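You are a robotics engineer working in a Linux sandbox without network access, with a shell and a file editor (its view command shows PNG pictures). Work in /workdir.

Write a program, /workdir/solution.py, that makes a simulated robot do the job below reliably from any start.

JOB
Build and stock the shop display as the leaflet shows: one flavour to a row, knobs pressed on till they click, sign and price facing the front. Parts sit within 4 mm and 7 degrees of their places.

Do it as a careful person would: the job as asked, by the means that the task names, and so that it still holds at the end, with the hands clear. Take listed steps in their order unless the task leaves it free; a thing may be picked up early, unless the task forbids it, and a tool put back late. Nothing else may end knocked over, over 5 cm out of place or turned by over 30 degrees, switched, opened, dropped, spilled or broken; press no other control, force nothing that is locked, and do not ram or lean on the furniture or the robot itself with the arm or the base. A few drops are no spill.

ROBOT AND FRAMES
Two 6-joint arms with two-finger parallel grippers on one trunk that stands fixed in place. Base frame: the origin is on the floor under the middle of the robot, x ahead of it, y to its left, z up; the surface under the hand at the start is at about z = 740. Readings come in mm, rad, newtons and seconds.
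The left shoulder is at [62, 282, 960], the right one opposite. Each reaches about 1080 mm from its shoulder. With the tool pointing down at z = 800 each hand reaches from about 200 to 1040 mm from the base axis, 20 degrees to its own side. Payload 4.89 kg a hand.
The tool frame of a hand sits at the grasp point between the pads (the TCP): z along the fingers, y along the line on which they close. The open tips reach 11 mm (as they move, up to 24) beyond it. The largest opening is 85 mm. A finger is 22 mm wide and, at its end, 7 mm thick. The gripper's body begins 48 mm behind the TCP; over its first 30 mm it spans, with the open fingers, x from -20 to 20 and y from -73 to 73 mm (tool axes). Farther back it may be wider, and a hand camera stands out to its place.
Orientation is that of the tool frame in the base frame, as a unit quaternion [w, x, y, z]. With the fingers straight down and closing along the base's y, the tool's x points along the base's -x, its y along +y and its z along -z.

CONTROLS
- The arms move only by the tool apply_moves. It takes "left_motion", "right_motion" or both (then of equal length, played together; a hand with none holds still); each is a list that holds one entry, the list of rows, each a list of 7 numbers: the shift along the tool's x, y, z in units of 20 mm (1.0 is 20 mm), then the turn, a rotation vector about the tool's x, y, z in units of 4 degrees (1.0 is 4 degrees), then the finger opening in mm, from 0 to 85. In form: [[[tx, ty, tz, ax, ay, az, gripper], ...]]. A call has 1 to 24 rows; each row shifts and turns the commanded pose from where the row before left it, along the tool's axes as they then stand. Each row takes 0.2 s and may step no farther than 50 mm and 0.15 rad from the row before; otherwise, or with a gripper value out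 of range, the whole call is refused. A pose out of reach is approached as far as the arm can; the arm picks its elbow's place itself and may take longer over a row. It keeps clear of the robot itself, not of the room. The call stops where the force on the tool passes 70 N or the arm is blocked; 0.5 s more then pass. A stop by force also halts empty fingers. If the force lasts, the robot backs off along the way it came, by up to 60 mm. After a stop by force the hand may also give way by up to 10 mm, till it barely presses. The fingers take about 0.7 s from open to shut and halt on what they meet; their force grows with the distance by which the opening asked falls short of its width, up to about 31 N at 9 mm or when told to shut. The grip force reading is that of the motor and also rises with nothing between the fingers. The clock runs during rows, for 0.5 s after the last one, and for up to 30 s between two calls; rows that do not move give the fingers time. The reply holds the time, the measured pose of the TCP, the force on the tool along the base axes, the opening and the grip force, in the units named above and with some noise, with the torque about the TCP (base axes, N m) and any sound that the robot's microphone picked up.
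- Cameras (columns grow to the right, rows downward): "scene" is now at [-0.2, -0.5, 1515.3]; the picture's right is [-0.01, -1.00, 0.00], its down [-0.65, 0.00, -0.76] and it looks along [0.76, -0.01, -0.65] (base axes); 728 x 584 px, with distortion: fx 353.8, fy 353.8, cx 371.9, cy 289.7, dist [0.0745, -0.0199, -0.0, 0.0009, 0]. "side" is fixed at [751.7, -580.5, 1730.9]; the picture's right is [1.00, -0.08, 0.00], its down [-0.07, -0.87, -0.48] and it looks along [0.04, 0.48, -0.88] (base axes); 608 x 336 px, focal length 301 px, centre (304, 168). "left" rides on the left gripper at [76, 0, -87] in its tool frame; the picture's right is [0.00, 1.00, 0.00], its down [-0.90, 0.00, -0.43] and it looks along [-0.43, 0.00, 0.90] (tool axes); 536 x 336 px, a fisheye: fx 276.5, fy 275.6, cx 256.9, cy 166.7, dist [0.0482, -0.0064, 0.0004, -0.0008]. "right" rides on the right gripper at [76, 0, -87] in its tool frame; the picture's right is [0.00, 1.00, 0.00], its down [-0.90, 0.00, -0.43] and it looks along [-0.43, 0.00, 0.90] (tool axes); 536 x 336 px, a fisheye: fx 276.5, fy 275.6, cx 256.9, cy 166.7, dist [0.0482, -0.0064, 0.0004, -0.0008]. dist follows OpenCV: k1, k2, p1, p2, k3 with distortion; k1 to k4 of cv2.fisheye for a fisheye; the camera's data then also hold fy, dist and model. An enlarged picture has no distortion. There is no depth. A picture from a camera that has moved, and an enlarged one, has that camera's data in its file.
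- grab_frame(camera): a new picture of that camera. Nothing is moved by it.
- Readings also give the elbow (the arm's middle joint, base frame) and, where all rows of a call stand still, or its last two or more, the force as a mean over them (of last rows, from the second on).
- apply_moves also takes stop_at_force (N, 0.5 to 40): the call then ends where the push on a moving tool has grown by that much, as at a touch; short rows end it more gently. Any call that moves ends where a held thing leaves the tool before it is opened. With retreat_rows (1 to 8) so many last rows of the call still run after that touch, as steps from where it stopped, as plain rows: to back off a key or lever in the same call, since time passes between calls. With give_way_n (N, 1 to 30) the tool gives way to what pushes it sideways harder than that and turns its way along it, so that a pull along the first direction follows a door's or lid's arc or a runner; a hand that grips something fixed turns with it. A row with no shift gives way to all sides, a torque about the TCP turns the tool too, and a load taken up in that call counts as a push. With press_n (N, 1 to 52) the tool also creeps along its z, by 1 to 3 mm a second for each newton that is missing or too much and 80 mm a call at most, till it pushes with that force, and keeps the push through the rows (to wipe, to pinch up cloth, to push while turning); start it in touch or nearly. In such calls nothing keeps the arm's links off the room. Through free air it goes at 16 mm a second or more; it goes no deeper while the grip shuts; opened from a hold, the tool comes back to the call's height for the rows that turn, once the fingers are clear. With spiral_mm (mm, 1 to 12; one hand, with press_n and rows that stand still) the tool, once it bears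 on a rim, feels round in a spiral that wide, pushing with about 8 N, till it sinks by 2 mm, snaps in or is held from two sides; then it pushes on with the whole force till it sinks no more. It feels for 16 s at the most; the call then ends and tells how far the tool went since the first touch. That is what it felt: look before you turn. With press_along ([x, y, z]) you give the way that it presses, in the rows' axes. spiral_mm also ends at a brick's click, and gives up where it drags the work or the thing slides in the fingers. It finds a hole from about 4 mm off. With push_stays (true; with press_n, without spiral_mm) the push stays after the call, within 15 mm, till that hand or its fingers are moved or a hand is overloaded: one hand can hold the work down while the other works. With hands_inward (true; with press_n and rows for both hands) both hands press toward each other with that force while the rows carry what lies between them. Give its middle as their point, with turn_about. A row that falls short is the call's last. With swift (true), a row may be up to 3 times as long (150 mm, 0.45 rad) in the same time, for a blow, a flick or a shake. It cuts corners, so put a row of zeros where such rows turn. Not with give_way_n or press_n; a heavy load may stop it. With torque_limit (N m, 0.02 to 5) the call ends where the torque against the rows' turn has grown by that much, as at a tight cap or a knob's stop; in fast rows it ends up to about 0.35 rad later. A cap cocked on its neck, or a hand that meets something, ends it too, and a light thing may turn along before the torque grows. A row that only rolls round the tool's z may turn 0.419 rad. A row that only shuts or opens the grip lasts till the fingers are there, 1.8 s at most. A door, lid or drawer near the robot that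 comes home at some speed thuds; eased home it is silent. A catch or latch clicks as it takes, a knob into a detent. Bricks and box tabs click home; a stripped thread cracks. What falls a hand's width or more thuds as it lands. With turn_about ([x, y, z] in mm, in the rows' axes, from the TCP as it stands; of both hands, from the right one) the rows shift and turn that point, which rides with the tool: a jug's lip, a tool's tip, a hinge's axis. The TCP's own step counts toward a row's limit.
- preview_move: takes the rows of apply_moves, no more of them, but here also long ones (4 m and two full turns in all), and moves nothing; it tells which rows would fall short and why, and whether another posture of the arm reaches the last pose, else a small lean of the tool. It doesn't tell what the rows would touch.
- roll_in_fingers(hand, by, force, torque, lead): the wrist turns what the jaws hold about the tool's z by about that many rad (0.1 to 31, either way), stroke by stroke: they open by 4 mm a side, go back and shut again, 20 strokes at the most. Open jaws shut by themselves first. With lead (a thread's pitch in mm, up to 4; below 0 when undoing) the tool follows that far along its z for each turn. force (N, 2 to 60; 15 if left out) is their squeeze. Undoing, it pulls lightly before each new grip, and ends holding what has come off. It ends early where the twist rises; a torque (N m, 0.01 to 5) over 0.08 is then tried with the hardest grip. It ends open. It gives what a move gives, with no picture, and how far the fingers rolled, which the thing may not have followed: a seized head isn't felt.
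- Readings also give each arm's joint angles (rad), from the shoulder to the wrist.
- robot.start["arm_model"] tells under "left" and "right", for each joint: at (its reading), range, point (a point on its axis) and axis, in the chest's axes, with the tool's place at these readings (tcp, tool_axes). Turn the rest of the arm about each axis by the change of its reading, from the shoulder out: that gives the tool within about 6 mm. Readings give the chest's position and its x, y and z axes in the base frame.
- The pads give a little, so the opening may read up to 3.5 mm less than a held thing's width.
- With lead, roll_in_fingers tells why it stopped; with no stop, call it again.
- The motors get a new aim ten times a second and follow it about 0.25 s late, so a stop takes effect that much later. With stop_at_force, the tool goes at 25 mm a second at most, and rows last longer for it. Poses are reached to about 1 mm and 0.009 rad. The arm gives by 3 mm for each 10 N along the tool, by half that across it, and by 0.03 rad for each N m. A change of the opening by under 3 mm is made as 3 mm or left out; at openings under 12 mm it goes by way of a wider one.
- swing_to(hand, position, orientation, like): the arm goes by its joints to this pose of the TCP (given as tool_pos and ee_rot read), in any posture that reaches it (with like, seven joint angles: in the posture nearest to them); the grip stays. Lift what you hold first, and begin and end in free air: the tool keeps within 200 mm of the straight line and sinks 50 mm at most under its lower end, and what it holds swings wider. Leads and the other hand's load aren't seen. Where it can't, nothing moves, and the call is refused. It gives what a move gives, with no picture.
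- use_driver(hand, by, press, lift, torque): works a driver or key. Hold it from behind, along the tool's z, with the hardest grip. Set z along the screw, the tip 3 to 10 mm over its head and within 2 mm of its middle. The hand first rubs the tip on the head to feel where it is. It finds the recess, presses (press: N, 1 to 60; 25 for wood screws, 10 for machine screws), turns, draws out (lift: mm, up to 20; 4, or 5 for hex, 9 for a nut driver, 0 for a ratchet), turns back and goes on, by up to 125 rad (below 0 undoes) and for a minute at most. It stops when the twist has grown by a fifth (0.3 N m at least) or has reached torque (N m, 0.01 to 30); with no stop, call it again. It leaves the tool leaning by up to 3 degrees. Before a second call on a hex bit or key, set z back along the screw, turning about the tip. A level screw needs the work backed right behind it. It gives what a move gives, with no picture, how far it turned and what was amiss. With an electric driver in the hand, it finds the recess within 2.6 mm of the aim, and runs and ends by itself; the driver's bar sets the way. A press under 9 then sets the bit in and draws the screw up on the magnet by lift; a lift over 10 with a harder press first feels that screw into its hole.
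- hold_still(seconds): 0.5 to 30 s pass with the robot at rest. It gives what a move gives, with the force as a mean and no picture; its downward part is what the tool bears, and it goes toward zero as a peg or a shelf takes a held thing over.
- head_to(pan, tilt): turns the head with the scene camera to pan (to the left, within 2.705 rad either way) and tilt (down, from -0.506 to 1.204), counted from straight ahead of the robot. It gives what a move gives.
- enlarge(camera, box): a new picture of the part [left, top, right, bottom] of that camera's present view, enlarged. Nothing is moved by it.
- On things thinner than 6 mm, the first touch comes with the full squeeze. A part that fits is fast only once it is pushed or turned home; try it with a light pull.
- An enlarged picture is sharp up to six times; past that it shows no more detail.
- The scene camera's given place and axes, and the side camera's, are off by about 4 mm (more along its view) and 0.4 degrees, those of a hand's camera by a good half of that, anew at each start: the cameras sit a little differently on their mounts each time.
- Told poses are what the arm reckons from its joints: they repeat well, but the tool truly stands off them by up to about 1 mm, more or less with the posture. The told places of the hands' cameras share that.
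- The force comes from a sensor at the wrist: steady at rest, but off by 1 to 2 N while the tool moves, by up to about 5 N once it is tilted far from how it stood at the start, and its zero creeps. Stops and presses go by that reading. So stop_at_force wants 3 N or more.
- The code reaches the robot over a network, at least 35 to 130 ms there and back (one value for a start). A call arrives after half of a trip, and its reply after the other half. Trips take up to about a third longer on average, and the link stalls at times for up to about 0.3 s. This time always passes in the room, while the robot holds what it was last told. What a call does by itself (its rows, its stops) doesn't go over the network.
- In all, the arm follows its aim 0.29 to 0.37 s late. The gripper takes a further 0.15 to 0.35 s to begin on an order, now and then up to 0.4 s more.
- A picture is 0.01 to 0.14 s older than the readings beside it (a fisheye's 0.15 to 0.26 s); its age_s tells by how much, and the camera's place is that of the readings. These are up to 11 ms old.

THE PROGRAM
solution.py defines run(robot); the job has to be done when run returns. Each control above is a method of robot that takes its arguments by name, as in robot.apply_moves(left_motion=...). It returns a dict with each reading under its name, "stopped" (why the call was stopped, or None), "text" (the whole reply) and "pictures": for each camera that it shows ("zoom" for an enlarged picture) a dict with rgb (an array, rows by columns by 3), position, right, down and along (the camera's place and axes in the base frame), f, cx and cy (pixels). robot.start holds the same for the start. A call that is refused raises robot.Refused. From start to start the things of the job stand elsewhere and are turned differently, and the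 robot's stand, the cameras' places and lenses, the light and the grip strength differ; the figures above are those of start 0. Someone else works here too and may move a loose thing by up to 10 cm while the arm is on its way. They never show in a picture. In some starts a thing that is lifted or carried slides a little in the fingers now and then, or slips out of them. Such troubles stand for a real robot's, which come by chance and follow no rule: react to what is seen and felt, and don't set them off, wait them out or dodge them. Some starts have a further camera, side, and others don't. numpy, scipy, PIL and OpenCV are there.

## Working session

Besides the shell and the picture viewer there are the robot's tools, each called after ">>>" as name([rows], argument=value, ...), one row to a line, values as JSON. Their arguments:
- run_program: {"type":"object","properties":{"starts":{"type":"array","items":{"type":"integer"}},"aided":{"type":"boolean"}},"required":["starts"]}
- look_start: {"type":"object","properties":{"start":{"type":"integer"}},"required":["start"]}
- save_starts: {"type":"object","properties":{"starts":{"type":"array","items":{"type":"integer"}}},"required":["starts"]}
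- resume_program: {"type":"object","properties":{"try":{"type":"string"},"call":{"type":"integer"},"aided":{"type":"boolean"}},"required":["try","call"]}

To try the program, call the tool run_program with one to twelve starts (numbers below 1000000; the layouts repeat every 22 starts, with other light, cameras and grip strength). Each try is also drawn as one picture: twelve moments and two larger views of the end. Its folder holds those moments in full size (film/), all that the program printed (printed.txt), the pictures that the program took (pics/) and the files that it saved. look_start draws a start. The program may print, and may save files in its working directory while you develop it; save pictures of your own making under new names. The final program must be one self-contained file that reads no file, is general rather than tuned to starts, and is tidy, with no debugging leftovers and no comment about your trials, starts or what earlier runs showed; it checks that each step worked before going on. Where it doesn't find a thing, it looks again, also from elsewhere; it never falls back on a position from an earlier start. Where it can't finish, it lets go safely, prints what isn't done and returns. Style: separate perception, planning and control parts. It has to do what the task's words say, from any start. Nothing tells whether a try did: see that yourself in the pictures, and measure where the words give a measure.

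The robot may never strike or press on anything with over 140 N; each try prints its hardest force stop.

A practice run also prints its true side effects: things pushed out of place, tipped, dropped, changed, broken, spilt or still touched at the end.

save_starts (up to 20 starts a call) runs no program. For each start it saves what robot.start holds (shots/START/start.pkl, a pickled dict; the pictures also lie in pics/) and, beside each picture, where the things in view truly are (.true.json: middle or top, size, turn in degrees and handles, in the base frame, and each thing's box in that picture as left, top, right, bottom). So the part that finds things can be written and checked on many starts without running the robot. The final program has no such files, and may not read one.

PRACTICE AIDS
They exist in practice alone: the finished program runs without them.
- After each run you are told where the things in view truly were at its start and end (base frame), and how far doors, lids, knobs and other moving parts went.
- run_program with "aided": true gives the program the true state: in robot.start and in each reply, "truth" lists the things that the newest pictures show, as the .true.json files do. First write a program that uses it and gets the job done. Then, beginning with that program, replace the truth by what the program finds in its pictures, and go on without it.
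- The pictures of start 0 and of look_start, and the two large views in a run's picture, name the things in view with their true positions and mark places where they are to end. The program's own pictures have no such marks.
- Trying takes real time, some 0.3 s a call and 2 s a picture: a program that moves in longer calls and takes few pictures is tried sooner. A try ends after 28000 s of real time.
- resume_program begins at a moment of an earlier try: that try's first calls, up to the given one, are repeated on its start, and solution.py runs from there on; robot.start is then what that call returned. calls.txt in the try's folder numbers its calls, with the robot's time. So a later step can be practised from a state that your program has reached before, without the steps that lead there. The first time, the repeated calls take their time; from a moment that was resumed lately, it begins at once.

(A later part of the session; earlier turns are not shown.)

View /workdir/pics/m.png

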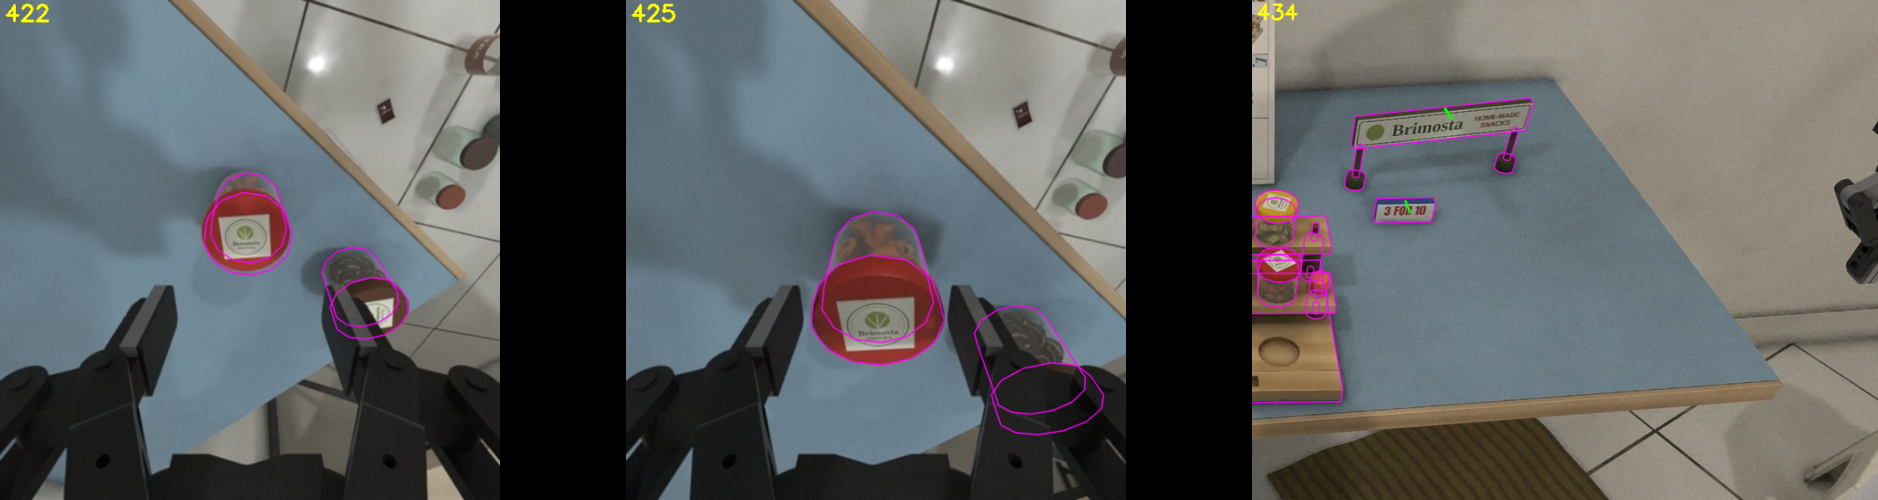

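```bash
cd /workdir && cat src/e_planning.py
```

```text
# ======================================================================================
# Planning: grips
# ======================================================================================

APPROACH_GAP, RELEASE_GAP = 12.0, 6.0
LIFT = 65.0

# Ways to pinch each kind: x and height of the point between the pads, lowest height that the
# pads may reach down to, width, direction of closing (0 is along the part's y), and cost.
PINCHES = {
    SHORT_POST: [(0, 15, 3.5, 24, 0, 0), (0, 19, 7, 24, 0, 0.6), (0, 20, 11, 24, 0, 2)],
    TALL_POST: [(0, 42, 24, 24, 0, 0), (0, 50, 36, 24, 0, 0.5)],
    KNOB: [(0, 12, 3.5, 22, 0, 0), (0, 15, 9.5, 22, 0, 3)],
    SHELF: [(0, 8, 1.5, 58, 0, 0), (-22, 8, 1.5, 58, 0, 1.5), (22, 8, 1.5, 58, 0, 1.5)],
    SIGN: [(x, 100, 80, 12, yaw, abs(x) / 20) for x in (0, -25, 25) for yaw in (0, np.pi)],
    PRICE: [(x, 25, low, 14, yaw, cost) for yaw in (0, np.pi)
            for x, low, cost in ((0, 11, 0), (-28, 12, 0.3), (28, 12, 0.3), (-28, 19, 0.8), (28, 19, 0.8))]
    + [(0, 24, 12, 80, yaw, 6) for yaw in (-np.pi / 2, np.pi / 2)],
    **{kind: [(0, 46, 31, 52, 0, 0), (0, 47, 36, 52, 0, 0.5)] for kind in TUBS}}

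# The same for fallen parts: x and height of the point, the axis along which the pads close, and width.
FALLEN_PINCHES = {
    SHORT_POST: [(0, 13, EY, 24), (0, 19, EY, 24), (0, 24.5, EZ, 49)],
    TALL_POST: [(0, 36, EY, 24)],
    KNOB: [(0, 8, EY, 22), (0, 12, EY, 22), (0, 10, EZ, 20)],
    SHELF: [],
    SIGN: [(-PEG_X, 40, EX, 10), (PEG_X, 40, EX, 10), (0, 91, EZ, 46)],
    PRICE: [(0, 13, EX, 80), (0, 19, EX, 80), (0, 16, EZ, 32), (-30, 16, EY, 14), (0, 16, EY, 14), (30, 16, EY, 14)],
    **{kind: [(0, 46, EY, 52), (0, 20, EY, 47), (0, 26, EZ, 52)] for kind in TUBS}}


@dataclass(eq=False)
class Grip:
    """The tool's pose in the frame of the part that it holds."""
    tool: np.ndarray
    width: float
    cost: float = 0.0


def pinch(point, depth, width, yaw, tilt):
    return tool_poses([*point, yaw, 0, tilt]) @ shift(z=depth - tip_reach(width))


def pinch_depth(room, tilt):
    """How far the tips may reach past a point that has so much room below it."""
    return min((room - PAD_HALF_WIDTH * abs(np.sin(tilt))) / np.cos(tilt), 22)


@lru_cache(maxsize=None)
def hand_spheres(opening):
    return np.vstack([solid.spheres() for solid in finger_solids(opening)]
                     + [solid.spheres(1.1) for solid in HAND_SOLIDS + [CAMERA_GUARD]])


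def spares_the_part(kind, grip):
    """Whether only the pads touch a part in a grip."""
    spheres = hand_spheres(round(grip.width + 1))
    margins = np.where(spheres[:, 2] < -45, 5.0, -0.5)
    return clearance(kind.solids, transform(grip.tool[None], spheres[:, :3]), spheres[:, 3] + margins)[0] > 0


def upright_grips(kind):
    return [Grip(pinch((x, 0, height), depth, width, yaw, tilt), width, cost + (tilt / (28 * DEG)) ** 2)
            for x, height, lowest, width, yaw, cost in PINCHES[kind] for tilt in np.arange(-48, 49, 8) * DEG
            if (depth := pinch_depth(height - lowest, tilt)) > 2]


def contact_area(kind, grip):
    """How many square mm of a pad, the lesser of the two, lie on a part in a grip."""
    faces = [lattice(spread(PAD_HALF_WIDTH - 0.5, 1), [side * grip.width / 2], tip_reach(grip.width) - np.arange(0.5, 37))
             for side in (-1, 1)]
    return min(np.any([solid.distance(transform(grip.tool, face)) < 0.3 for solid in kind.solids], 0).sum()
               for face in faces)


def fallen_grips(kind):
    """Grips from all round each line of closing; the less of the pads they use, the more they cost."""
    grips = []
    for x, height, axis, width in FALLEN_PINCHES[kind]:
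        frame = shift(x, 0, height) @ turn(swing(EY, axis))
        tilts = np.arange(0, 360, 15) if kind.period or axis is not EZ else [0]
        yaws = (0, np.pi) if kind.period or axis is EZ else [0]
        for tilt, yaw, depth in itertools.product(tilts, yaws, (10, 3.5) if kind in TUBS else (8, 4.5, 1.5, -2.5)):
            grip = Grip(frame @ pinch((0, 0, 0), depth, width, yaw, tilt * DEG), width)
            if (area := contact_area(kind, grip)) > 35:
                grips.append(replace(grip, cost=120 / area))
    return grips


@lru_cache(maxsize=None)
def grips_of(kind, upright=True):
    return [grip for grip in (upright_grips if upright else fallen_grips)(kind) if spares_the_part(kind, grip)]


def lift_height(kind):
    """How far a part is lifted straight up before it is carried off."""
    return {SIGN: 36.0, SHELF: 48.0}.get(kind, LIFT)


def hand_gaps(arm, tools, opening, obstacles, limit=30.0):
    """For each tool pose, the least gap between hand or wrist and the obstacles; 0 on the table."""
    spheres = hand_spheres(round(opening))
    link_centres, link_radii = arm.link_spheres(tools)
    centres = np.concatenate([transform(tools, spheres[:, :3]), link_centres], 1)
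    radii = np.r_[spheres[:, 3], link_radii]
    over_table = centres[..., 2] - radii - TABLE - np.r_[6.0 * (spheres[:, 2] < -45), 20 + 0 * link_radii]
    return np.where(over_table.min(1) > 0.5, clearance(obstacles, centres, radii, limit), 0.0)


def part_gaps(kind, poses, obstacles, limit=30.0):
    return clearance(obstacles, transform(poses, kind.spheres[:, :3]), kind.spheres[:, 3], limit)


def stance_costs(arm, tools, opening, lift, obstacles):
    """Cost of each tool pose, from the room and the reach that it has when rising straight up."""
    costs, steep = np.full(len(tools), np.inf), tools[:, 2, 2] < -0.55
    tools = tools[steep]
    slack = np.minimum(arm.slack(tools), arm.slack(raised(tools, lift)))
    gaps = np.where(slack > 0, 14.0, 0.0)
    for height in lift * np.array([0, 0.15, 0.35, 0.65, 1]):
        alive = np.flatnonzero(gaps > 0.8)
        if len(alive):
            gaps[alive] = np.minimum(gaps[alive], hand_gaps(arm, raised(tools[alive], height), opening, obstacles, 14.0))
    joints = arm.solve(tools)
    costs[steep] = (np.where(gaps > 0.8, 8 / np.maximum(gaps + 0.5, 1), np.inf) + np.maximum(1 - slack / 30, 0) ** 2
                    + 0.15 * joints["roll"] ** 2 + 0.5 * joints["splay"] ** 2)
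    return costs


def best_stances(arm, grips, poses, spare_opening, lift, obstacles):
    """For each grip, the least cost over the part's possible poses and the pose that has it."""
    tools = poses[None] @ np.array([grip.tool for grip in grips])[:, None]
    widths = np.array([grip.width for grip in grips])
    costs = np.zeros(tools.shape[:2])
    for width in np.unique(widths):
        opening = min(width + spare_opening, FULL_OPENING)
        found = stance_costs(arm, tools[widths == width].reshape(-1, 4, 4), opening, lift, obstacles)
        costs[widths == width] = found.reshape(-1, len(poses))
    return costs.min(1), poses[costs.argmin(1)]


# ======================================================================================
# Planning: paths
# ======================================================================================

def along_path(waypoints, step, turn_step):
    """Rows of tool coordinates through the waypoints, the first left out."""
    rows = []
    for start, end in zip(waypoints, waypoints[1:]):
        count = max(length((end - start)[:3]) / step, np.abs(end - start)[3:].sum() / turn_step)
        if count > 1e-3:
            rows += list(np.linspace(start, end, int(np.ceil(count)) + 1)[1:])
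    return np.array(rows or waypoints[-1:])


def exit_waypoints(arm, start, height, spare):
    """Straight up as far as the arm reaches, then up to the height and in till there is reach to spare."""
    column = np.tile(start, (12, 1))
    column[:, 2] = np.linspace(start[2], height, 12)
    reached = np.cumprod(arm.slack(tool_poses(column)) > 0).sum()
    inward = np.r_[unit(arm.shoulder[:2] - start[:2]), np.zeros(4)]
    row = column[-1] + np.arange(0, 400, 8)[:, None] * inward
    return [column[max(reached - 1, 0)], row[np.argmax(arm.slack(tool_poses(row)) > spare)]]


def plan_path(arm, start, goal, opening, obstacles, load=None):
    """Waypoints from one tool pose to another, or None.  A load is a kind and its pose in the tool."""
    def gaps(waypoints):
        tools = tool_poses(np.vstack([waypoints[0], along_path(waypoints, 12, 0.07)]))
        if arm.slack(tools[1:]).min() < -2:
            return -1.0
        found = hand_gaps(arm, tools, opening, obstacles).min()
        if load:
            poses = tools @ load[1]
            over_table = transform(poses, load[0].corners)[..., 2].min() - TABLE
            found = min(found, part_gaps(load[0], poses, obstacles).min(), over_table)
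        return found

    start, goal = arm.coordinates(start), arm.coordinates(goal)
    at_ends = np.array([gaps([start, start]), gaps([goal, goal])])
    if length((goal - start)[:3]) < 40 and gaps([start, goal]) > min(*at_ends, 12) - 1:
        return [start, goal]
    best, best_merit = None, -np.inf
    for rise, spare in itertools.product((0, 25, 50, 80, 115, 155, 200), (4, 70, 170)):
        height = max(start[2], goal[2]) + rise
        out, back = ([end] + exit_waypoints(arm, end, height, spare) for end in (start, goal))
        crossing = gaps([out[-1], back[-1]])
        merit = min(crossing, 24) - 0.01 * rise - 0.005 * spare
        if crossing < 4 or merit <= best_merit:
            continue
        on_exits = np.array([gaps(out), gaps(back)])
        squeeze = np.maximum(np.minimum(at_ends - 1, 5) - on_exits, 0).sum()
        if np.all(on_exits > np.minimum(at_ends - 1, 1.5)) and merit - 5 * squeeze > best_merit:
            best, best_merit = out + back[::-1], merit - 5 * squeeze
            if crossing >= 24 and not squeeze:
                break
    return best


def plan_route(arm, start, goal, *conditions):
    """The same, if need be by way of an upright pose high over the table."""
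    if path := plan_path(arm, start, goal, *conditions):
        return path
    hub = tool_poses([700, -200 * arm.inward, TABLE + 300, 0, 0, 0])
    legs = [plan_path(arm, *ends, *conditions) for ends in ((start, hub), (hub, goal))]
    return legs[0] + legs[1][1:] if all(legs) else None


def viewpoint(arm, target, distance, yaw):
    """A tool pose from which the hand's camera sees a point, leaning no more than the reach demands."""
    outward = unit(np.r_[target[:2] - arm.shoulder[:2], 0])
    upright = tool_poses([0, 0, 0, np.arctan2(outward[1], outward[0]) + yaw, 0, 0])
    for lean in np.arange(0, 42, 3) * DEG:
        tool = turn(np.cross(outward, EZ) * lean) @ upright
        camera = tool @ CAMERA_IN_TOOL
        tool[:3, 3] = target - distance * camera[:3, :3] @ unit(np.array([0, -0.15, 1])) - camera[:3, 3]
        if arm.slack(tool[None])[0] > 15:
            return tool
    return None


def parking_pose(arm):
    return tool_poses([480, -600 * arm.inward, TABLE + 310, 0, 0, 0])


# ======================================================================================
# Planning: moving the parts and the base
# ======================================================================================

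def first_of(options):
    """The first of the options that is not None, or None."""
    return next(filter(None, options), None)


@dataclass(eq=False)
class Transfer:
    """One arm takes a thing, which is in the pose start, with a grip and brings it to the pose end."""
    arm: Kinematics
    thing: Thing
    grip: Grip
    start: np.ndarray
    end: np.ndarray
    cost: float
    spare_opening: float = APPROACH_GAP


def tipped_toward(thing, point, lean):
    """The pose of the sign when it is tipped on its feet toward a point."""
    side = np.sign(transform(inverse(thing.pose), point)[1])
    return thing.pose @ turn(EX * -side * lean, np.array([0, side * 14.0, 0]))


class Planner:
    """Chooses arms, grips, free spots on the table and the base's place."""

    def __init__(self, world, arms):
        self.world, self.arms = world, arms
        self.reserved = []  # solids that nothing is to be put into
        self.moved_aside = []
        self.tried = []  # each arm and grip tried since a part was last taken

    def obstacles(self, *but):
        """The solids of all other things; those that tip at a touch are given a wide berth."""
        tippy = self.world.loose(SIGN, LEAFLET)
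        return [solid.grown(5.0 * (thing in tippy)) for thing in self.world.others(*but) for solid in thing.solids()]

    def pickups(self, thing, *but):
        """For each arm and grip that can take a thing, a transfer that goes no farther."""
        kind, grips, lift = thing.kind, grips_of(thing.kind, thing.upright), lift_height(thing.kind)
        obstacles = self.obstacles(thing, *but)
        neighbours = solids_of(self.world.others(thing, *but, *self.world.display()))
        best = {}
        for arm in self.arms if grips else ():
            ways = [(equivalents(kind, thing.pose), APPROACH_GAP, 0.0)]
            if kind is SIGN and thing.upright:
                ways += [(tipped_toward(thing, arm.shoulder, lean * DEG)[None], 26 + 3.4 * lean, 1 + lean / 5)
                         for lean in (5, 9, 13, 17)]
            for poses, spare, extra in ways:
                column = np.array([raised(poses[0], height) for height in np.linspace(10, lift, 6)])
                if part_gaps(kind, column, neighbours).min() < -2:
                    continue
                for grip, cost, pose in zip(grips, *best_stances(arm, grips, poses, spare, lift, obstacles)):
                    cost += grip.cost + extra + 2 * max(self.tried.count((arm, grip)) - 1, 0)
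                    transfer = Transfer(arm, thing, grip, pose, pose, cost, spare)
                    best[arm, grip] = min(transfer, best.get((arm, grip), transfer), key=lambda option: option.cost)
        return [transfer for transfer in best.values() if np.isfinite(transfer.cost)]

    def transfers(self, pickups, ends):
        """The ways to carry on from the pickups to any of the poses, the cheapest first."""
        found = []
        for arm in self.arms:
            if own := [pickup for pickup in pickups if pickup.arm is arm]:
                thing = own[0].thing
                stances = best_stances(arm, [pickup.grip for pickup in own], ends, RELEASE_GAP,
                                       lift_height(thing.kind), self.obstacles(thing))
                found += [replace(pickup, end=end, cost=pickup.cost + cost)
                          for pickup, cost, end in zip(own, *stances) if np.isfinite(cost)]
        return sorted(found, key=lambda transfer: transfer.cost)

    def first_with_path(self, transfers):
        for transfer in transfers[:8]:
            kind, grip = transfer.thing.kind, transfer.grip
            start, end = (raised(pose @ grip.tool, lift_height(kind)) for pose in (transfer.start, transfer.end))
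            if plan_route(transfer.arm, start, end, grip.width, self.obstacles(transfer.thing), (kind, inverse(grip.tool))):
                return transfer
        return None

    def direct(self, thing, place):
        return self.first_with_path(self.transfers(self.pickups(thing), equivalents(thing.kind, self.world.goal(place))))

    def free_spots(self, thing, arms, rest, count=4):
        """Poses on the table with room around them that are handy for the arms, the best first.

        A part that is to lie on its side points at the robot, ready to be stood up.
        """
        kind, table = thing.kind, self.world.table
        if abs(rest[2, 2]) < 0.5:
            yaws = [np.pi - np.arctan2(rest[1, 2], rest[0, 2])]
        else:
            yaws = yaw_of(self.world.base.pose) + np.array([0, np.pi / 2] if kind.period else [0])
        spots = lattice(*[np.arange(low, high, 14.0) for low, high in zip(table.min(0), table.max(0))], yaws)
        farthest = np.max([length(spots[:, :2] - arm.shoulder[:2]) for arm in arms], 0)
        poses, farthest = resting(spots[farthest < 960], rest), farthest[farthest < 960]
        footprint = kind.corners[transform(rest, kind.corners)[:, 2] < 4]
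        margins = inside_by(table, transform(poses, footprint)).min(1)
        obstacles, limit = self.obstacles(thing) + self.reserved, 50.0 if thing.upright and kind is not SIGN else 110.0
        heights = (0, -70) if kind is SIGN else (0, 70)  # nothing is to end up under the sign's plate
        gaps = np.min([part_gaps(kind, raised(poses, height), obstacles, limit) for height in heights], 0)
        costs = (60 / np.maximum(gaps, 1) + 40 / np.maximum(margins, 1) + (np.maximum(farthest - 780, 0) / 110) ** 2
                 + length(poses[:, :2, 3] - thing.pose[:2, 3]) / 700)
        costs[(gaps < 12) | (margins < 15)] = np.inf
        chosen = []
        while len(chosen) < count and np.isfinite(costs.min()):
            chosen.append(poses[costs.argmin()])
            costs[length(poses[:, :2, 3] - chosen[-1][:2, 3]) < 50] = np.inf
        return chosen

    def to_free_spots(self, pickups, rest, later_arm=None):
        """Transfers to free spots, from which the given arm can take the thing later."""
        for arm in sorted({pickup.arm for pickup in pickups}, key=lambda arm: length(arm.shoulder - pickups[0].start[:3, 3])):
            own = [pickup for pickup in pickups if pickup.arm is arm]
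            thing = own[0].thing
            for spot in self.free_spots(thing, [arm, later_arm or arm], rest):
                ends = equivalents(thing.kind, spot)
                if thing.kind is PRICE or not thing.upright:
                    ends = np.vstack([ends, turn(EZ * np.pi, transform(spot, thing.kind.middle)) @ ends])
                if transfer := self.first_with_path(self.transfers(own, ends)):
                    yield transfer

    def stand_aside(self, thing, later_arm=None):
        """A transfer that stands a thing on a free spot, or None."""
        return first_of(self.to_free_spots(self.pickups(thing), np.eye(4), later_arm))

    def set_aside(self, thing):
        """The same, or else a first step: a fallen part is laid where it can be stood up from."""
        if (transfer := self.stand_aside(thing)) or thing.upright:
            return transfer
        pickups, pose = self.pickups(thing), thing.pose
        for rest in thing.kind.rests[1:]:
            for transfer in self.to_free_spots(pickups, rest):
                thing.pose = transfer.end
                helps = self.stand_aside(thing) if rest[2, 2] > -0.5 else self.moved_aside.count(thing) < 2
                thing.pose = pose
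                if helps:
                    return transfer
        return None

    def drop_off(self, arm):
        """A transfer that takes what an arm holds to a free spot, or None."""
        thing, grip = arm.load, Grip(inverse(arm.hold), arm.load_width)
        rest = min(thing.kind.rests, key=lambda rest: length(rest[2, :3] - thing.pose[2, :3]))
        for spot in self.free_spots(thing, [arm], rest, 8):
            costs, ends = best_stances(arm, [grip], equivalents(thing.kind, spot), RELEASE_GAP,
                                       lift_height(thing.kind), self.obstacles(thing))
            if np.isfinite(costs[0]):
                return Transfer(arm, thing, grip, thing.pose, ends[0], costs[0])
        return None

    def placing_arm(self, place):
        """The arm that gets a part into a place most easily."""
        kind, obstacles = place.kind, solids_of(self.world.display())
        grips, poses = grips_of(kind), equivalents(kind, self.world.goal(place))
        return min(self.arms, key=lambda arm: np.min(
            best_stances(arm, grips, poses, RELEASE_GAP, lift_height(kind), obstacles)[0] + [grip.cost for grip in grips]))

    def hindrances(self, thing):
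        """The loose parts that hinder the hands from taking a thing, each with the room that a hand needs."""
        gaps = {other: part_gaps(thing.kind, thing.pose[None], other.solids(), 200.0)[0] - other.kind.size[2]
                for other in self.world.loose(*PINCHES) if other is not thing}
        near = sorted((other for other in gaps if gaps[other] < 70), key=gaps.get)[:5]
        without, without_all = {other: self.pickups(thing, other) for other in near}, self.pickups(thing, *near)
        for other in sorted(near, key=lambda other: -len(without[other])):
            if without_all and self.moved_aside.count(other) < 2:
                pickup = min(without[other] or without_all, key=lambda option: option.cost)
                tool, opening = pickup.start @ pickup.grip.tool, pickup.grip.width + APPROACH_GAP
                yield other, [solid.grown(8.0) for height in (0, LIFT)
                              for solid in pickup.arm.outline(raised(tool, height), min(opening, FULL_OPENING))]

    def clear_away(self, thing, room):
        """A transfer that takes a thing to a free spot outside the solids of a room, or None."""
        self.reserved = room
        transfer = self.set_aside(thing)
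        self.reserved = []
        return transfer

    def make_room(self, things):
        """A transfer that takes away a part which hinders the hands from getting at any of the things."""
        return first_of(self.clear_away(other, room) for thing in things for other, room in self.hindrances(thing))

    def tidy_up(self):
        """The next move toward having all loose parts stand on the table, or None."""
        things = sorted(self.world.astray(), key=lambda thing: -thing.middle()[2])
        return first_of(map(self.set_aside, things)) or self.make_room(things)

    def next_transfer(self, place):
        """The next move toward filling a place, and whether it ends there."""
        goal, direct = self.world.goal(place), []
        things = sorted((thing for thing in self.world.loose(place.kind) if thing.upright),
                        key=lambda thing: length(thing.middle() - goal[:3, 3]))
        for thing in things:
            if not any(transfer.cost < 7 for transfer in direct):
                direct += filter(None, [self.direct(thing, place)])
        best = min(direct, key=lambda transfer: transfer.cost, default=None)
        if best and best.cost < 11:
            return best, True
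        arm = self.placing_arm(place)
        for thing in things:
            if self.moved_aside.count(thing) < (1 if best else 2):
                transfer = self.stand_aside(thing, arm)
                if transfer and (best is None or transfer.cost < best.cost - 2):
                    return transfer, False
        return (best, True) if best else (self.make_room(things), False)

    def stretch(self, poses):
        """How hard it is to reach the back row with the base in each of the poses."""
        left, right = sorted(self.arms, key=lambda arm: arm.inward)
        back_row = transform(poses, [(0, BACK_ROW, 0), (POCKET_XS[-1], BACK_ROW, 0)])[..., :2]
        return ((np.maximum(length(back_row[:, 0] - right.shoulder[:2]) - 855, 0) / 18) ** 2
                + (np.maximum(length(back_row[:, 1] - left.shoulder[:2]) - 960, 0) / 30) ** 2)

    def base_goal(self):
        """Where the base should stand, and the solids that it sweeps on its way there.

        There it faces the robot and its back row is within easy reach; on the way it meets
        as few parts as may be.
        """
        world, start = self.world, self.world.base.pose
        facing = -np.pi / 2
        yaws = {facing, facing + np.clip(wrap(yaw_of(start) - facing), -8 * DEG, 8 * DEG)}
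        spots = lattice(start[0, 3] + np.arange(-200, 41, 10), start[1, 3] + np.arange(-120, 121, 15), sorted(yaws))
        goals = resting(spots, np.eye(4))
        costs = (self.stretch(goals) + length(goals[:, :2, 3] - start[:2, 3]) / 150
                 + np.abs(wrap(yaw_of(goals) - yaw_of(start))))
        costs[inside_by(world.table, transform(goals, BASE.solids[0].corners())).min(1) < 12] = np.inf
        best = (np.inf, None)
        for index in np.argsort(costs)[:120]:
            if costs[index] >= best[0]:
                break
            penalties = [{LEAFLET: 100, SIGN: 6, SHELF: 3}.get(thing.kind, 1) for thing in self.in_the_way(goals[index])]
            best = min(best, (costs[index] + sum(penalties), goals[index]), key=lambda option: option[0])
        return best[1]

    def base_track(self, goal):
        """Poses of the base as it slides to a goal and turns there."""
        start = self.world.base.pose
        begin, end = (np.r_[pose[:2, 3], yaw_of(pose)] for pose in (start, goal))
        end[2] = begin[2] + wrap(end[2] - begin[2])
        corner = np.r_[end[:2], begin[2]]
        slide = np.linspace(begin, corner, int(length(corner - begin) / 12) + 2)
        swivel = np.linspace(corner, end, int(abs(end[2] - begin[2]) / 0.05) + 2)
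        return resting(np.vstack([slide, swivel[1:]]), np.eye(4))

    def in_the_way(self, goal):
        """The things that the base would meet, or come closer to than is good, on its way to a goal."""
        track, board = self.base_track(goal), BASE.solids[0]
        backs = np.linalg.inv(track @ board.pose)
        found = []
        for thing in self.world.others(*self.world.display()):
            spheres = thing.kind.spheres[thing.kind.spheres[:, 2] < 50]
            local = transform(backs, transform(thing.pose, spheres[:, :3]))
            gaps = (length(np.maximum(np.abs(local[..., :2]) - board.half[:2], 0)) - spheres[:, 3]).min(1)
            if gaps.min() < min(12, gaps[0] - 2):
                found.append(thing)
        return found

    def base_grip(self, goal):
        """An arm and a grip on the bridge between two pockets with which to slide the base."""
        track, options = self.base_track(goal), []
        obstacles = self.obstacles(self.world.base)
        for arm, x, yaw, tilt in itertools.product(self.arms, (-34, 34), (-np.pi / 2, np.pi / 2), np.arange(-16, 17, 8) * DEG):
            tool = pinch((x, BASE_ROW, BASE_HEIGHT - 2), pinch_depth(POCKET_DEPTH - 3.5, tilt), 25, yaw, tilt)
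            tools = track @ tool
            rolls = arm.solve(tools)["roll"]
            if np.abs(np.diff(rolls)).max() < 1:
                cost = stance_costs(arm, tools, 45, LIFT, obstacles).max() + (tilt / (10 * DEG)) ** 2
                options.append(Transfer(arm, self.world.base, Grip(tool, 25), track[0], goal, cost, 18.0))
        best = min(options, key=lambda transfer: transfer.cost)
        return best if np.isfinite(best.cost) else None
```

```bash
cd /workdir && cat src/c_robot.py src/b_kit.py
```

```text
# ======================================================================================
# Model of the robot
# ======================================================================================

UPPER_ARM, FOREARM, WRIST_LINK, TOOL_LINK, SIDE_OFFSET = 425.0, 392.0, 100.0, 241.9, 134.0
FULL_OPENING = 85.0
PAD_HALF_WIDTH = 11.0
CAMERA_IN_TOOL = make_pose((76.3, 0, -86.5), np.array([[0, -0.9026, -0.4305], [1, 0, 0],
                                                       [0, -0.4305, 0.9026]]))


def tool_poses(coordinates):
    """Poses from rows of x, y, z, yaw, roll and tilt.

    With all angles zero the fingers point down and close along y.  Tilt leans them about
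    the line on which they close, away from the hand's camera.
    """
    coordinates = np.asarray(coordinates, float)
    rows = coordinates.reshape(-1, 6)
    poses = np.tile(np.eye(4), (len(rows), 1, 1))
    poses[:, :3, 3] = rows[:, :3]
    angles = np.c_[rows[:, 3:5], np.pi - rows[:, 5]]
    poses[:, :3, :3] = Rotation.from_euler("ZXY", angles).as_matrix()
    return poses.reshape(coordinates.shape[:-1] + (4, 4))


def tip_reach(opening):
    """How far the finger tips stand beyond the tool point."""
    return 24.7 - 0.97 * (57 - np.sqrt(57 ** 2 - (opening / 2 - 5) ** 2))


def finger_solids(opening):
    tip, face = tip_reach(opening), opening / 2
    solids = []
    for side in (-1, 1):
        knuckle = (0, side * (face + 26), tip - 50)
        elbow = (0, side * (58 + 0.08 * opening), -63 - 0.25 * opening)
        solids += [box((-11, 11), (side * face, side * (face + 7.5)), (tip - 37.5, tip)),
                   box((-8, 8), (side * (face + 7.5), side * (face + 14)), (tip - 40, tip - 6)),
                   bar((0, side * (face + 8), tip - 38), (0, side * 14, -80), 34, 12),
                   bar((0, side * (face + 10), tip - 43), (0, side * (face + 33), tip - 51), 28, 12),
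                   bar(knuckle, elbow, 28, 13)]
    return solids


HAND_SOLIDS = [box((-20, 20), (-26, 26), (-75, -48)),
               box((-20, 20), (-43, 43), (-102, -66)),
               box((-55, -30), (-17, 17), (-120, -83)),
               bar((36, 0, -121), (72, 0, -104), 11),
               box((-13, 13), (-17, 17), (-13, 13)).moved(shift(82, 0, -100) @ turn(EY * -25 * DEG)),
               cylinder(0, 0, (-297, -100), 78)]
CAMERA_GUARD = bar((22, 0, -72), (76, 0, -96), 30)  # fills the hollow between palm and camera


class Kinematics:
    """Closed-form postures and the outline of one six-joint arm."""

    def __init__(self, name, start):
        self.name = name
        self.inward = 1 if name == "right" else -1
        self.shoulder = np.add(start["chest position"], start["arm_model"][name]["point"][0])

    def solve(self, poses):
        """The joints' centres and a few joint angles for a stack of tool poses."""
        along = poses[:, :3, 2]
        wrist = poses[:, :3, 3] - TOOL_LINK * along
        offset = wrist - self.shoulder
        distance = np.maximum(length(offset[:, :2]), SIDE_OFFSET + 1)
        heading = np.arctan2(offset[:, 1], offset[:, 0]) - self.inward * np.arcsin(SIDE_OFFSET / distance)
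        ahead = np.stack([np.cos(heading), np.sin(heading), 0 * heading], -1)
        across = self.inward * np.cross(EZ, ahead)
        pitch = np.arctan2(dot(along, ahead), -along[:, 2])
        link = np.cos(pitch)[:, None] * ahead + np.sin(pitch)[:, None] * EZ
        forearm_end = wrist - WRIST_LINK * link - SIDE_OFFSET * across
        out, up = dot(forearm_end - self.shoulder, ahead), forearm_end[:, 2] - self.shoulder[2]
        stretch = np.hypot(out, up)
        cosine = (stretch ** 2 - UPPER_ARM ** 2 - FOREARM ** 2) / (2 * UPPER_ARM * FOREARM)
        bend = np.arccos(np.clip(cosine, -1, 1))
        lean = np.arctan2(out, up) - np.arctan2(FOREARM * np.sin(bend), UPPER_ARM + FOREARM * np.cos(bend))
        elbow = self.shoulder + UPPER_ARM * (np.sin(lean)[:, None] * ahead + np.cos(lean)[:, None] * EZ)
        return dict(heading=heading, across=across, link=link, wrist=wrist, elbow=elbow,
                    forearm_end=forearm_end, stretch=stretch, splay=np.arcsin(dot(along, across)),
                    roll=np.arctan2(dot(poses[:, :3, 1], link), -dot(poses[:, :3, 0], link)))

    def slack(self, poses):
        """How many mm of reach are to spare; negative where a pose is out of reach."""
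        joints = self.solve(poses)
        usable = (np.abs(joints["roll"]) < 166 * DEG) & (np.abs(joints["splay"]) < 62 * DEG)
        spare = np.minimum(UPPER_ARM + FOREARM - 9 - joints["stretch"], joints["stretch"] - 300)
        return np.where(usable, spare, -100.0)

    def coordinates(self, pose):
        """The row for tool_poses, with the yaw on the branch that the wrist can turn through."""
        yaw, roll, pitch = Rotation.from_matrix(pose[:3, :3]).as_euler("ZXY")
        heading = self.solve(pose[None])["heading"][0]
        return np.r_[pose[:3, 3], heading + wrap(yaw - heading), roll, wrap(np.pi - pitch)]

    def links(self, poses):
        """Start, end and radius of each link behind the hand."""
        joints = self.solve(poses)
        across, elbow, end = joints["across"], joints["elbow"], joints["forearm_end"]
        return [(self.shoulder + 138 * across, elbow + 138 * across, 60),
                (elbow - 50 * across, elbow + 200 * across, 62),
                (elbow, end, 45),
                (end - 55 * across, end + SIDE_OFFSET * across, 42),
                (joints["wrist"] - (WRIST_LINK + 55) * joints["link"], joints["wrist"], 42)]

    def outline(self, pose, opening):
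        hand = [solid.moved(pose) for solid in HAND_SOLIDS + finger_solids(opening)]
        return hand + [bar(a[0], b[0], 2 * radius) for a, b, radius in self.links(pose[None])]

    def link_spheres(self, poses):
        steps = np.linspace(0, 1, 6)[None, :, None]
        links = self.links(poses)[2:]
        centres = [a[:, None] + steps * (b - a)[:, None] for a, b, _ in links]
        return np.concatenate(centres, 1), np.repeat([radius + 4.0 for *_, radius in links], 6)


# ======================================================================================
# Model of the kit.  Each part has its origin in the middle of its underside,
# x along its length and its front toward -y.
# ======================================================================================

TABLE = 740.0
PEG_X, MIDDLE_ROW, BACK_ROW, BASE_ROW, SLOT_ROW = 118.0, 15.0, 81.0, -51.0, -97.0
POCKET_XS, POCKET_DEPTH = (-68.0, 0.0, 68.0), 8.0
BASE_HEIGHT, SHELF_HEIGHT = 20.0, 12.0
SHORT_HEIGHT, TALL_HEIGHT, PEG_LENGTH, PIN_LENGTH = 26.0, 60.0, 13.0, 23.0


@dataclass(eq=False)
class Kind:
    """Shape and colours of a part.

    It looks the same after a turn by period; 0 means round.  Falls are the turns, in degrees,
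    in which it comes to rest when it is knocked over.  Half a turn about one of its flips leaves
    its outline much the same.  Contents show through a clear wall.  A mark holds points on a dark
    patch, points on a plain one beside it, and the way that they face.
    """
    name: str
    solids: list
    period: float = 0.0
    hollows: tuple = ()
    labels: tuple = ()
    falls: tuple = ()
    flips: tuple = ()
    contents: tuple = ()
    mark: tuple = ()

    @cached_property
    def corners(self):
        return np.vstack([solid.corners() for solid in self.solids])

    @cached_property
    def spheres(self):
        return np.vstack([solid.spheres() for solid in self.solids])

    @cached_property
    def middle(self):
        return (self.corners.min(0) + self.corners.max(0)) / 2

    @cached_property
    def size(self):
        return np.ptp(self.corners, axis=0)

    @cached_property
    def rests(self):
        """The ways in which it can rest on a level, with its middle over the origin; upright first."""
        fallen = [turn(fall * DEG) @ shift(*-self.middle) for fall in self.falls]
        return [np.eye(4)] + [raised(pose, -min(solid.moved(pose).lowest() for solid in self.solids))
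                              for pose in fallen]

    def twins(self, pose):
        """A pose and those that could be mistaken for it."""
        return [pose] + [pose @ turn(axis * np.pi, self.middle) for axis in self.flips]


def pockets(y, top):
    return [cylinder(x, y, (top - POCKET_DEPTH, top), 48.6, "wood") for x in POCKET_XS]


def post(name, height, colour):
    return Kind(name, [cylinder(0, 0, (0, height), 24, colour, fillets=(0.5, 0.5)),
                       cylinder(0, 0, (height, height + PIN_LENGTH), 8, "brown", fillets=(0, 1.5))], falls=(90 * EX,))


def tub(colour, *snack_colours):
    return Kind(colour + " tub",
                [cylinder(0, 0, (42, 52), 52, colour, fillets=(0, 1.5)), cylinder(0, 0, (0, 42), 47)],
                labels=[cylinder(0, 0, (52, 52.1), 43, colour, "white"),
                        cylinder(0, 0, (52, 52.2), 28, "white", "print")],
                falls=(86.6 * EX, 180 * EX),
                contents=(cylinder(0, 0, (0, 42), 45, "white", "black", *snack_colours),))


BASE = Kind("base",
            [box((-135, 135), (-112, 112), (0, BASE_HEIGHT), "wood")]
            + [cylinder(x, y, (BASE_HEIGHT, BASE_HEIGHT + PEG_LENGTH), 8, "brown", fillets=(0, 1.5))
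               for x in (-PEG_X, PEG_X) for y in (MIDDLE_ROW, BACK_ROW)], 2 * np.pi,
            hollows=pockets(BASE_ROW, BASE_HEIGHT)
            + [box((-40.8, 40.8), (SLOT_ROW - 7.8, SLOT_ROW + 7.8),
                   (BASE_HEIGHT - POCKET_DEPTH, BASE_HEIGHT), "wood")])
SHELF = Kind("shelf", [box((-135, 135), (-29, 29), (0, SHELF_HEIGHT), "wood")], np.pi,
             hollows=pockets(0, SHELF_HEIGHT)
             + [cylinder(x, 0, (0, SHELF_HEIGHT), 9.6, "wood") for x in (-PEG_X, PEG_X)])
SHORT_POST = post("short post", SHORT_HEIGHT, "brown")
TALL_POST = post("tall post", TALL_HEIGHT, "green")
KNOB = Kind("knob", [cylinder(0, 0, (0, 20), 22, "orange", fillets=(0.3, 5))],
            falls=(90 * EX, 180 * EX), flips=(EX,), mark=(2.2 * ring(12), 7.5 * ring(12), -EZ))
SIGN = Kind("header sign",
            [box((-130, 130), (-6, 6), (68, 114), "green")]
            + [cylinder(x, 0, (0, 17), 28, "green", fillets=(0.5, 1)) for x in (-PEG_X, PEG_X)]
            + [cylinder(x, 0, (17, 68), 10, "green") for x in (-PEG_X, PEG_X)], 2 * np.pi,
            labels=[box((-130, 130), (-6.1, -6), (68, 114), "white", "print", "brown", "black")],
            falls=(94 * EX, -94 * EX), flips=(EZ,))
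PRICE = Kind("price block", [box((-40, 40), (-7, 7), (0, 32), "blue")], 2 * np.pi,
             labels=[box((-40, 40), (-7.1, -7), (0, 32), "white", "red", "brown", "wood", "black")],
             falls=(90 * EX, -90 * EX, 90 * EY, -90 * EY, 180 * EX), flips=(EX, EY, EZ),
             mark=(lattice(spread(27, 2), [-7], range(15, 28, 2)), lattice(spread(27, 2), [-7], range(4, 11, 2)), -EY))
TUBS = YELLOW_TUB, RED_TUB, BROWN_TUB = tub("yellow", "print", "wood"), tub("red", "brown", "wood", "orange"), tub("brown")
LEAFLET = Kind("leaflet",
               [box((-212, 212), (0, 3), (0, 304), "white", "wood", "print").moved(shift(y=-95) @ turn(EX * -30.5 * DEG)),
                box((-212, 212), (-3, 0), (0, 262)).moved(shift(y=97) @ turn(EX * 8 * DEG))], 2 * np.pi)

KIT = {BASE: 1, SHELF: 2, LEAFLET: 1, SIGN: 1, YELLOW_TUB: 3, RED_TUB: 3, BROWN_TUB: 3, PRICE: 1,
       TALL_POST: 2, SHORT_POST: 2, KNOB: 2}


@dataclass(eq=False)
class Thing:
    """A part, and whether it is known for sure which way up and round it is."""
    kind: Kind
    pose: np.ndarray
    sure: bool = True

    @property
    def upright(self):
        return self.pose[2, 2] > 0.8

    def solids(self):
        return [solid.moved(self.pose) for solid in self.kind.solids]

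    def middle(self):
        return transform(self.pose, self.kind.middle)


def solids_of(things):
    return [solid for thing in things for solid in thing.solids()]


@dataclass(eq=False)
class Place:
    """Where a part belongs, in the base's frame, how deep it goes in and what carries it."""
    name: str
    kind: Kind
    pose: np.ndarray
    depth: float
    supports: tuple = ()
    thing: Thing = None
    clicked: bool = False


def leaflet_steps():
    """The places in the display, grouped by the leaflet's steps from the second on."""
    sides = (("left", -PEG_X), ("right", PEG_X))
    middle, top = BASE_HEIGHT + SHORT_HEIGHT, BASE_HEIGHT + TALL_HEIGHT
    stub = PIN_LENGTH - SHELF_HEIGHT

    def posts(kind, y):
        return [Place(f"{side} {kind.name}", kind, shift(x, y, BASE_HEIGHT), PEG_LENGTH) for side, x in sides]

    def row(kind, y, level, *supports):
        return [Place(f"{side} {kind.name}", kind, shift(x, y, level - POCKET_DEPTH), POCKET_DEPTH, supports)
                for side, x in zip(("left", "middle", "right"), POCKET_XS)][::-1]

    tall, short = posts(TALL_POST, BACK_ROW), posts(SHORT_POST, MIDDLE_ROW)
    middle_shelf = Place("middle shelf", SHELF, shift(0, MIDDLE_ROW, middle), PIN_LENGTH, tuple(short))
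    top_shelf = Place("top shelf", SHELF, shift(0, BACK_ROW, top), PIN_LENGTH, tuple(tall))
    knobs = [Place(f"{side} knob", KNOB, shift(x, MIDDLE_ROW, middle + SHELF_HEIGHT), stub, (under,))
             for (side, x), under in zip(sides, short)]
    return [tall + short,
            [middle_shelf, top_shelf],
            knobs,
            row(YELLOW_TUB, BACK_ROW, top + SHELF_HEIGHT, top_shelf),
            row(RED_TUB, MIDDLE_ROW, middle + SHELF_HEIGHT, middle_shelf),
            row(BROWN_TUB, BASE_ROW, BASE_HEIGHT),
            [Place("price block", PRICE, shift(0, SLOT_ROW, BASE_HEIGHT - POCKET_DEPTH), POCKET_DEPTH),
             Place("header sign", SIGN, shift(0, BACK_ROW, top + SHELF_HEIGHT), stub, tuple(tall))]]


def equivalents(kind, pose, count=36):
    """The poses in which a kind looks the same as in the given one."""
    angles = np.arange(0, 2 * np.pi - 1e-6, kind.period or 2 * np.pi / count)
    return pose @ resting(np.c_[np.zeros((len(angles), 2)), angles], shift(z=-TABLE))


def resting(spots, rest):
    """Poses on the table from rows of x, y and yaw, for a thing that rests in the given way."""
    poses = np.tile(np.eye(4), (len(spots), 1, 1))
    poses[:, :2, 3], poses[:, 2, 3] = spots[:, :2], TABLE
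    poses[:, 0, 0] = poses[:, 1, 1] = np.cos(spots[:, 2])
    poses[:, 1, 0] = np.sin(spots[:, 2])
    poses[:, 0, 1] = -poses[:, 1, 0]
    return poses @ rest


def misfit(kind, pose, goal):
    """How far a part is from a pose: its middle in mm, and its turn in rad."""
    error = inverse(goal) @ pose
    turned = angle_between(error[:3, 2], EZ)
    if kind.period:
        turned = np.hypot(turned, wrap(yaw_of(error), kind.period))
    return length(transform(error, kind.middle) - kind.middle), turned
```

```bash
cd /workdir && grep -l "left the tool" runs/0{14,15,16,17,18,20,21,22,23,24}_*/moves.txt 2>/dev/null | while read f; do d=$(dirname $f); grep -c INJECTED $d/log.txt | grep -q '^0' && { grep -B1 "left the tool" $f | cut -c1-75 | tr '\n' '|'; echo " $d $(grep 'slipped' $d/log.txt | tr '\n' ' ')"; }; done; ls runs | cut -d_ -f1 | uniq -c
```

```text
#69 154.4 r [839.8 -367.4 789.9] [0.3 -0.6 0.7] gap 23.2 F [-0.1 0.9 0.3] T|#70 156.4 r [839.4 -367.3 854.7] [-0.1 -0.5 0.5] gap 0.0 F [0.2 0.5 -0.4] T|--|#1272 2202.9 r [839.7 -513.8 792.0] [0.2 0.5 0.9] gap 51.6 F [-0.3 0.6 0.6]|#1273 2204.7 r [839.3 -513.7 855.9] [-0.2 0.6 -0.2] gap 35.1 F [0.2 -0.3 0.|--|#2204 3819.2 r [839.6 -499.1 791.7] [0.5 0.5 0.4] gap 51.6 F [0.7 0.5 -0.8]|#2205 3821.2 r [839.7 -499.0 856.3] [0.6 0.6 -0.0] gap 40.0 F [0.8 0.5 -0.5|--|#3590 6140.4 r [826.5 -541.7 847.7] [-0.8 -0.5 0.5] gap 51.6 F [1.4 0.5 -0.|#3591 6141.7 r [827.0 -541.8 829.6] [-0.3 -0.6 29.4] gap 23.2 F [1.9 -0.2 -| runs/015_start1 156 TROUBLE the tall post slipped in the fingers 2205 TROUBLE the red tub slipped in the fingers 2207 TROUBLE the red tub slipped in the fingers 3821 TROUBLE the red tub slipped in the fingers 3823 TROUBLE the red tub slipped in the fingers 6142 TROUBLE the red tub slipped in the fingers 6144 TROUBLE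 the red tub slipped in the fingers 14708 TROUBLE the red tub slipped in the fingers 
#293 558.9 l [774.0 351.7 858.4] [0.9 0.1 -2.1] gap 51.6 F [0.0 -0.3 -0.7] |#294 561.6 l [798.1 132.5 941.4] [0.0 0.0 0.0] gap 0.0 F [0.3 -0.3 -1.0] T | runs/018_start1 562 TROUBLE the yellow tub slipped in the fingers 
#49 121.0 r [676.5 -66.9 833.0] [-0.1 0.7 2.0] gap 21.4 F [0.0 -0.1 -0.4] T|#50 123.1 r [814.7 -267.3 833.9] [0.0 0.0 0.0] gap 0.0 F [-0.6 0.0 -0.2] T |--|#96 228.9 r [952.1 -364.8 872.4] [-1.7 -2.5 -9.6] gap 28.1 F [0.3 -0.1 11.0|#99 231.2 r [946.8 -356.2 878.3] [0.0 0.0 0.0] gap 24.6 F [0.0 -0.6 2.9] T |--|#184 374.8 r [766.3 -391.5 761.3] [0.3 0.4 0.2] gap 58.1 F [-0.8 0.2 1.9] T|#185 376.3 r [766.2 -391.3 807.2] [0.0 0.0 0.0] gap 31.6 F [0.2 0.3 0.2] T | runs/018_start102 123 TROUBLE the knob slipped in the fingers 376 TROUBLE the shelf slipped in the fingers 
#329 623.6 l [907.8 145.7 793.3] [-0.4 0.1 -0.1] gap 51.3 F [-0.8 -0.3 -0.2|#330 625.3 l [907.9 145.4 858.2] [0.0 0.0 0.0] gap 32.7 F [-0.5 0.2 -0.8] T| runs/022_start209 625 TROUBLE the red tub slipped in the fingers 
#68 158.2 r [866.0 -362.3 824.6] [0.2 -0.3 0.2] gap 21.6 F [0.1 -0.1 0.2] T|#69 161.0 r [867.4 -363.1 784.4] [0.0 0.0 0.0] gap 0.0 F [-0.8 0.3 1.9] T [|#70 162.9 r [867.3 -363.0 784.4] [-0.1 0.1 0.0] gap 0.0 F [-0.8 0.0 1.3] T |#71 163.9 r [867.0 -362.9 801.0] [0.0 0.0 0.0] gap 0.0 F [0.2 0.1 -0.3] T [| runs/023_start213 161 TROUBLE the knob slipped in the fingers 
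#104 226.8 r [878.0 -461.1 853.2] [-1.7 0.8 0.6] gap 23.9 F [0.3 0.1 0.1] T|#105 228.7 r [865.2 -322.2 873.5] [0.0 0.0 0.0] gap 0.0 F [0.0 -0.5 1.0] T |--|#141 296.2 r [891.6 -287.1 837.5] [0.0 -0.0 -0.5] gap 23.7 F [-0.1 0.0 -0.1|#142 299.8 r [760.5 43.9 857.2] [0.0 0.0 0.0] gap 0.0 F [0.1 0.3 0.8] T [-0|--|#177 369.6 r [878.1 -371.7 837.6] [-0.8 0.0 -0.3] gap 23.9 F [0.2 0.1 0.1] |#178 371.2 r [805.5 -324.8 857.0] [0.0 0.0 0.0] gap 0.0 F [0.9 0.1 0.2] T [| runs/023_start214 229 TROUBLE the tall post slipped in the fingers 300 TROUBLE the short post slipped in the fingers 371 TROUBLE the short post slipped in the fingers 
#428 826.0 r [662.8 257.5 858.9] [-0.2 -0.2 0.7] gap 51.5 F [0.0 -0.6 -0.8]|#429 828.0 r [588.4 174.0 933.4] [0.0 0.0 0.0] gap 30.4 F [0.3 0.5 1.0] T [| runs/024_start225 828 TROUBLE the red tub slipped in the fingers  
#512 972.6 l [742.8 371.5 848.1] [-0.5 0.4 0.9] gap 14.0 F [-0.8 -0.4 -0.6]|#513 974.8 l [706.7 202.5 886.6] [0.0 0.0 0.0] gap 0.0 F [-0.2 -0.3 -0.6] T|--|#555 1053.8 r [1026.7 -363.0 846.7] [1.3 -1.0 -1.8] gap 12.0 F [0.3 -1.0 0.|#556 1055.3 r [1026.7 -362.9 882.2] [0.0 0.0 0.0] gap 0.0 F [0.0 -1.5 0.0] | runs/024_start228 975 TROUBLE the price block slipped in the fingers  1055 TROUBLE the header sign slipped in the fingers  
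#197 367.5 r [772.5 -415.0 760.9] [0.1 0.4 0.7] gap 58.0 F [-0.8 -0.4 -0.2]|#198 369.1 r [772.5 -414.9 808.5] [0.0 0.0 0.0] gap 43.6 F [-0.1 -0.1 -0.5]| runs/024_start229 369 TROUBLE the shelf slipped in the fingers  
      1 003
      1 004
      1 005
      1 006
      1 007
      8 008
     11 009
      1 010
      1 011
      1 012
      1 013
      1 014
      4 015
      1 016
      1 017
      6 018
      3 019
      4 020
      4 021
     10 022
     10 023
     12 024
```

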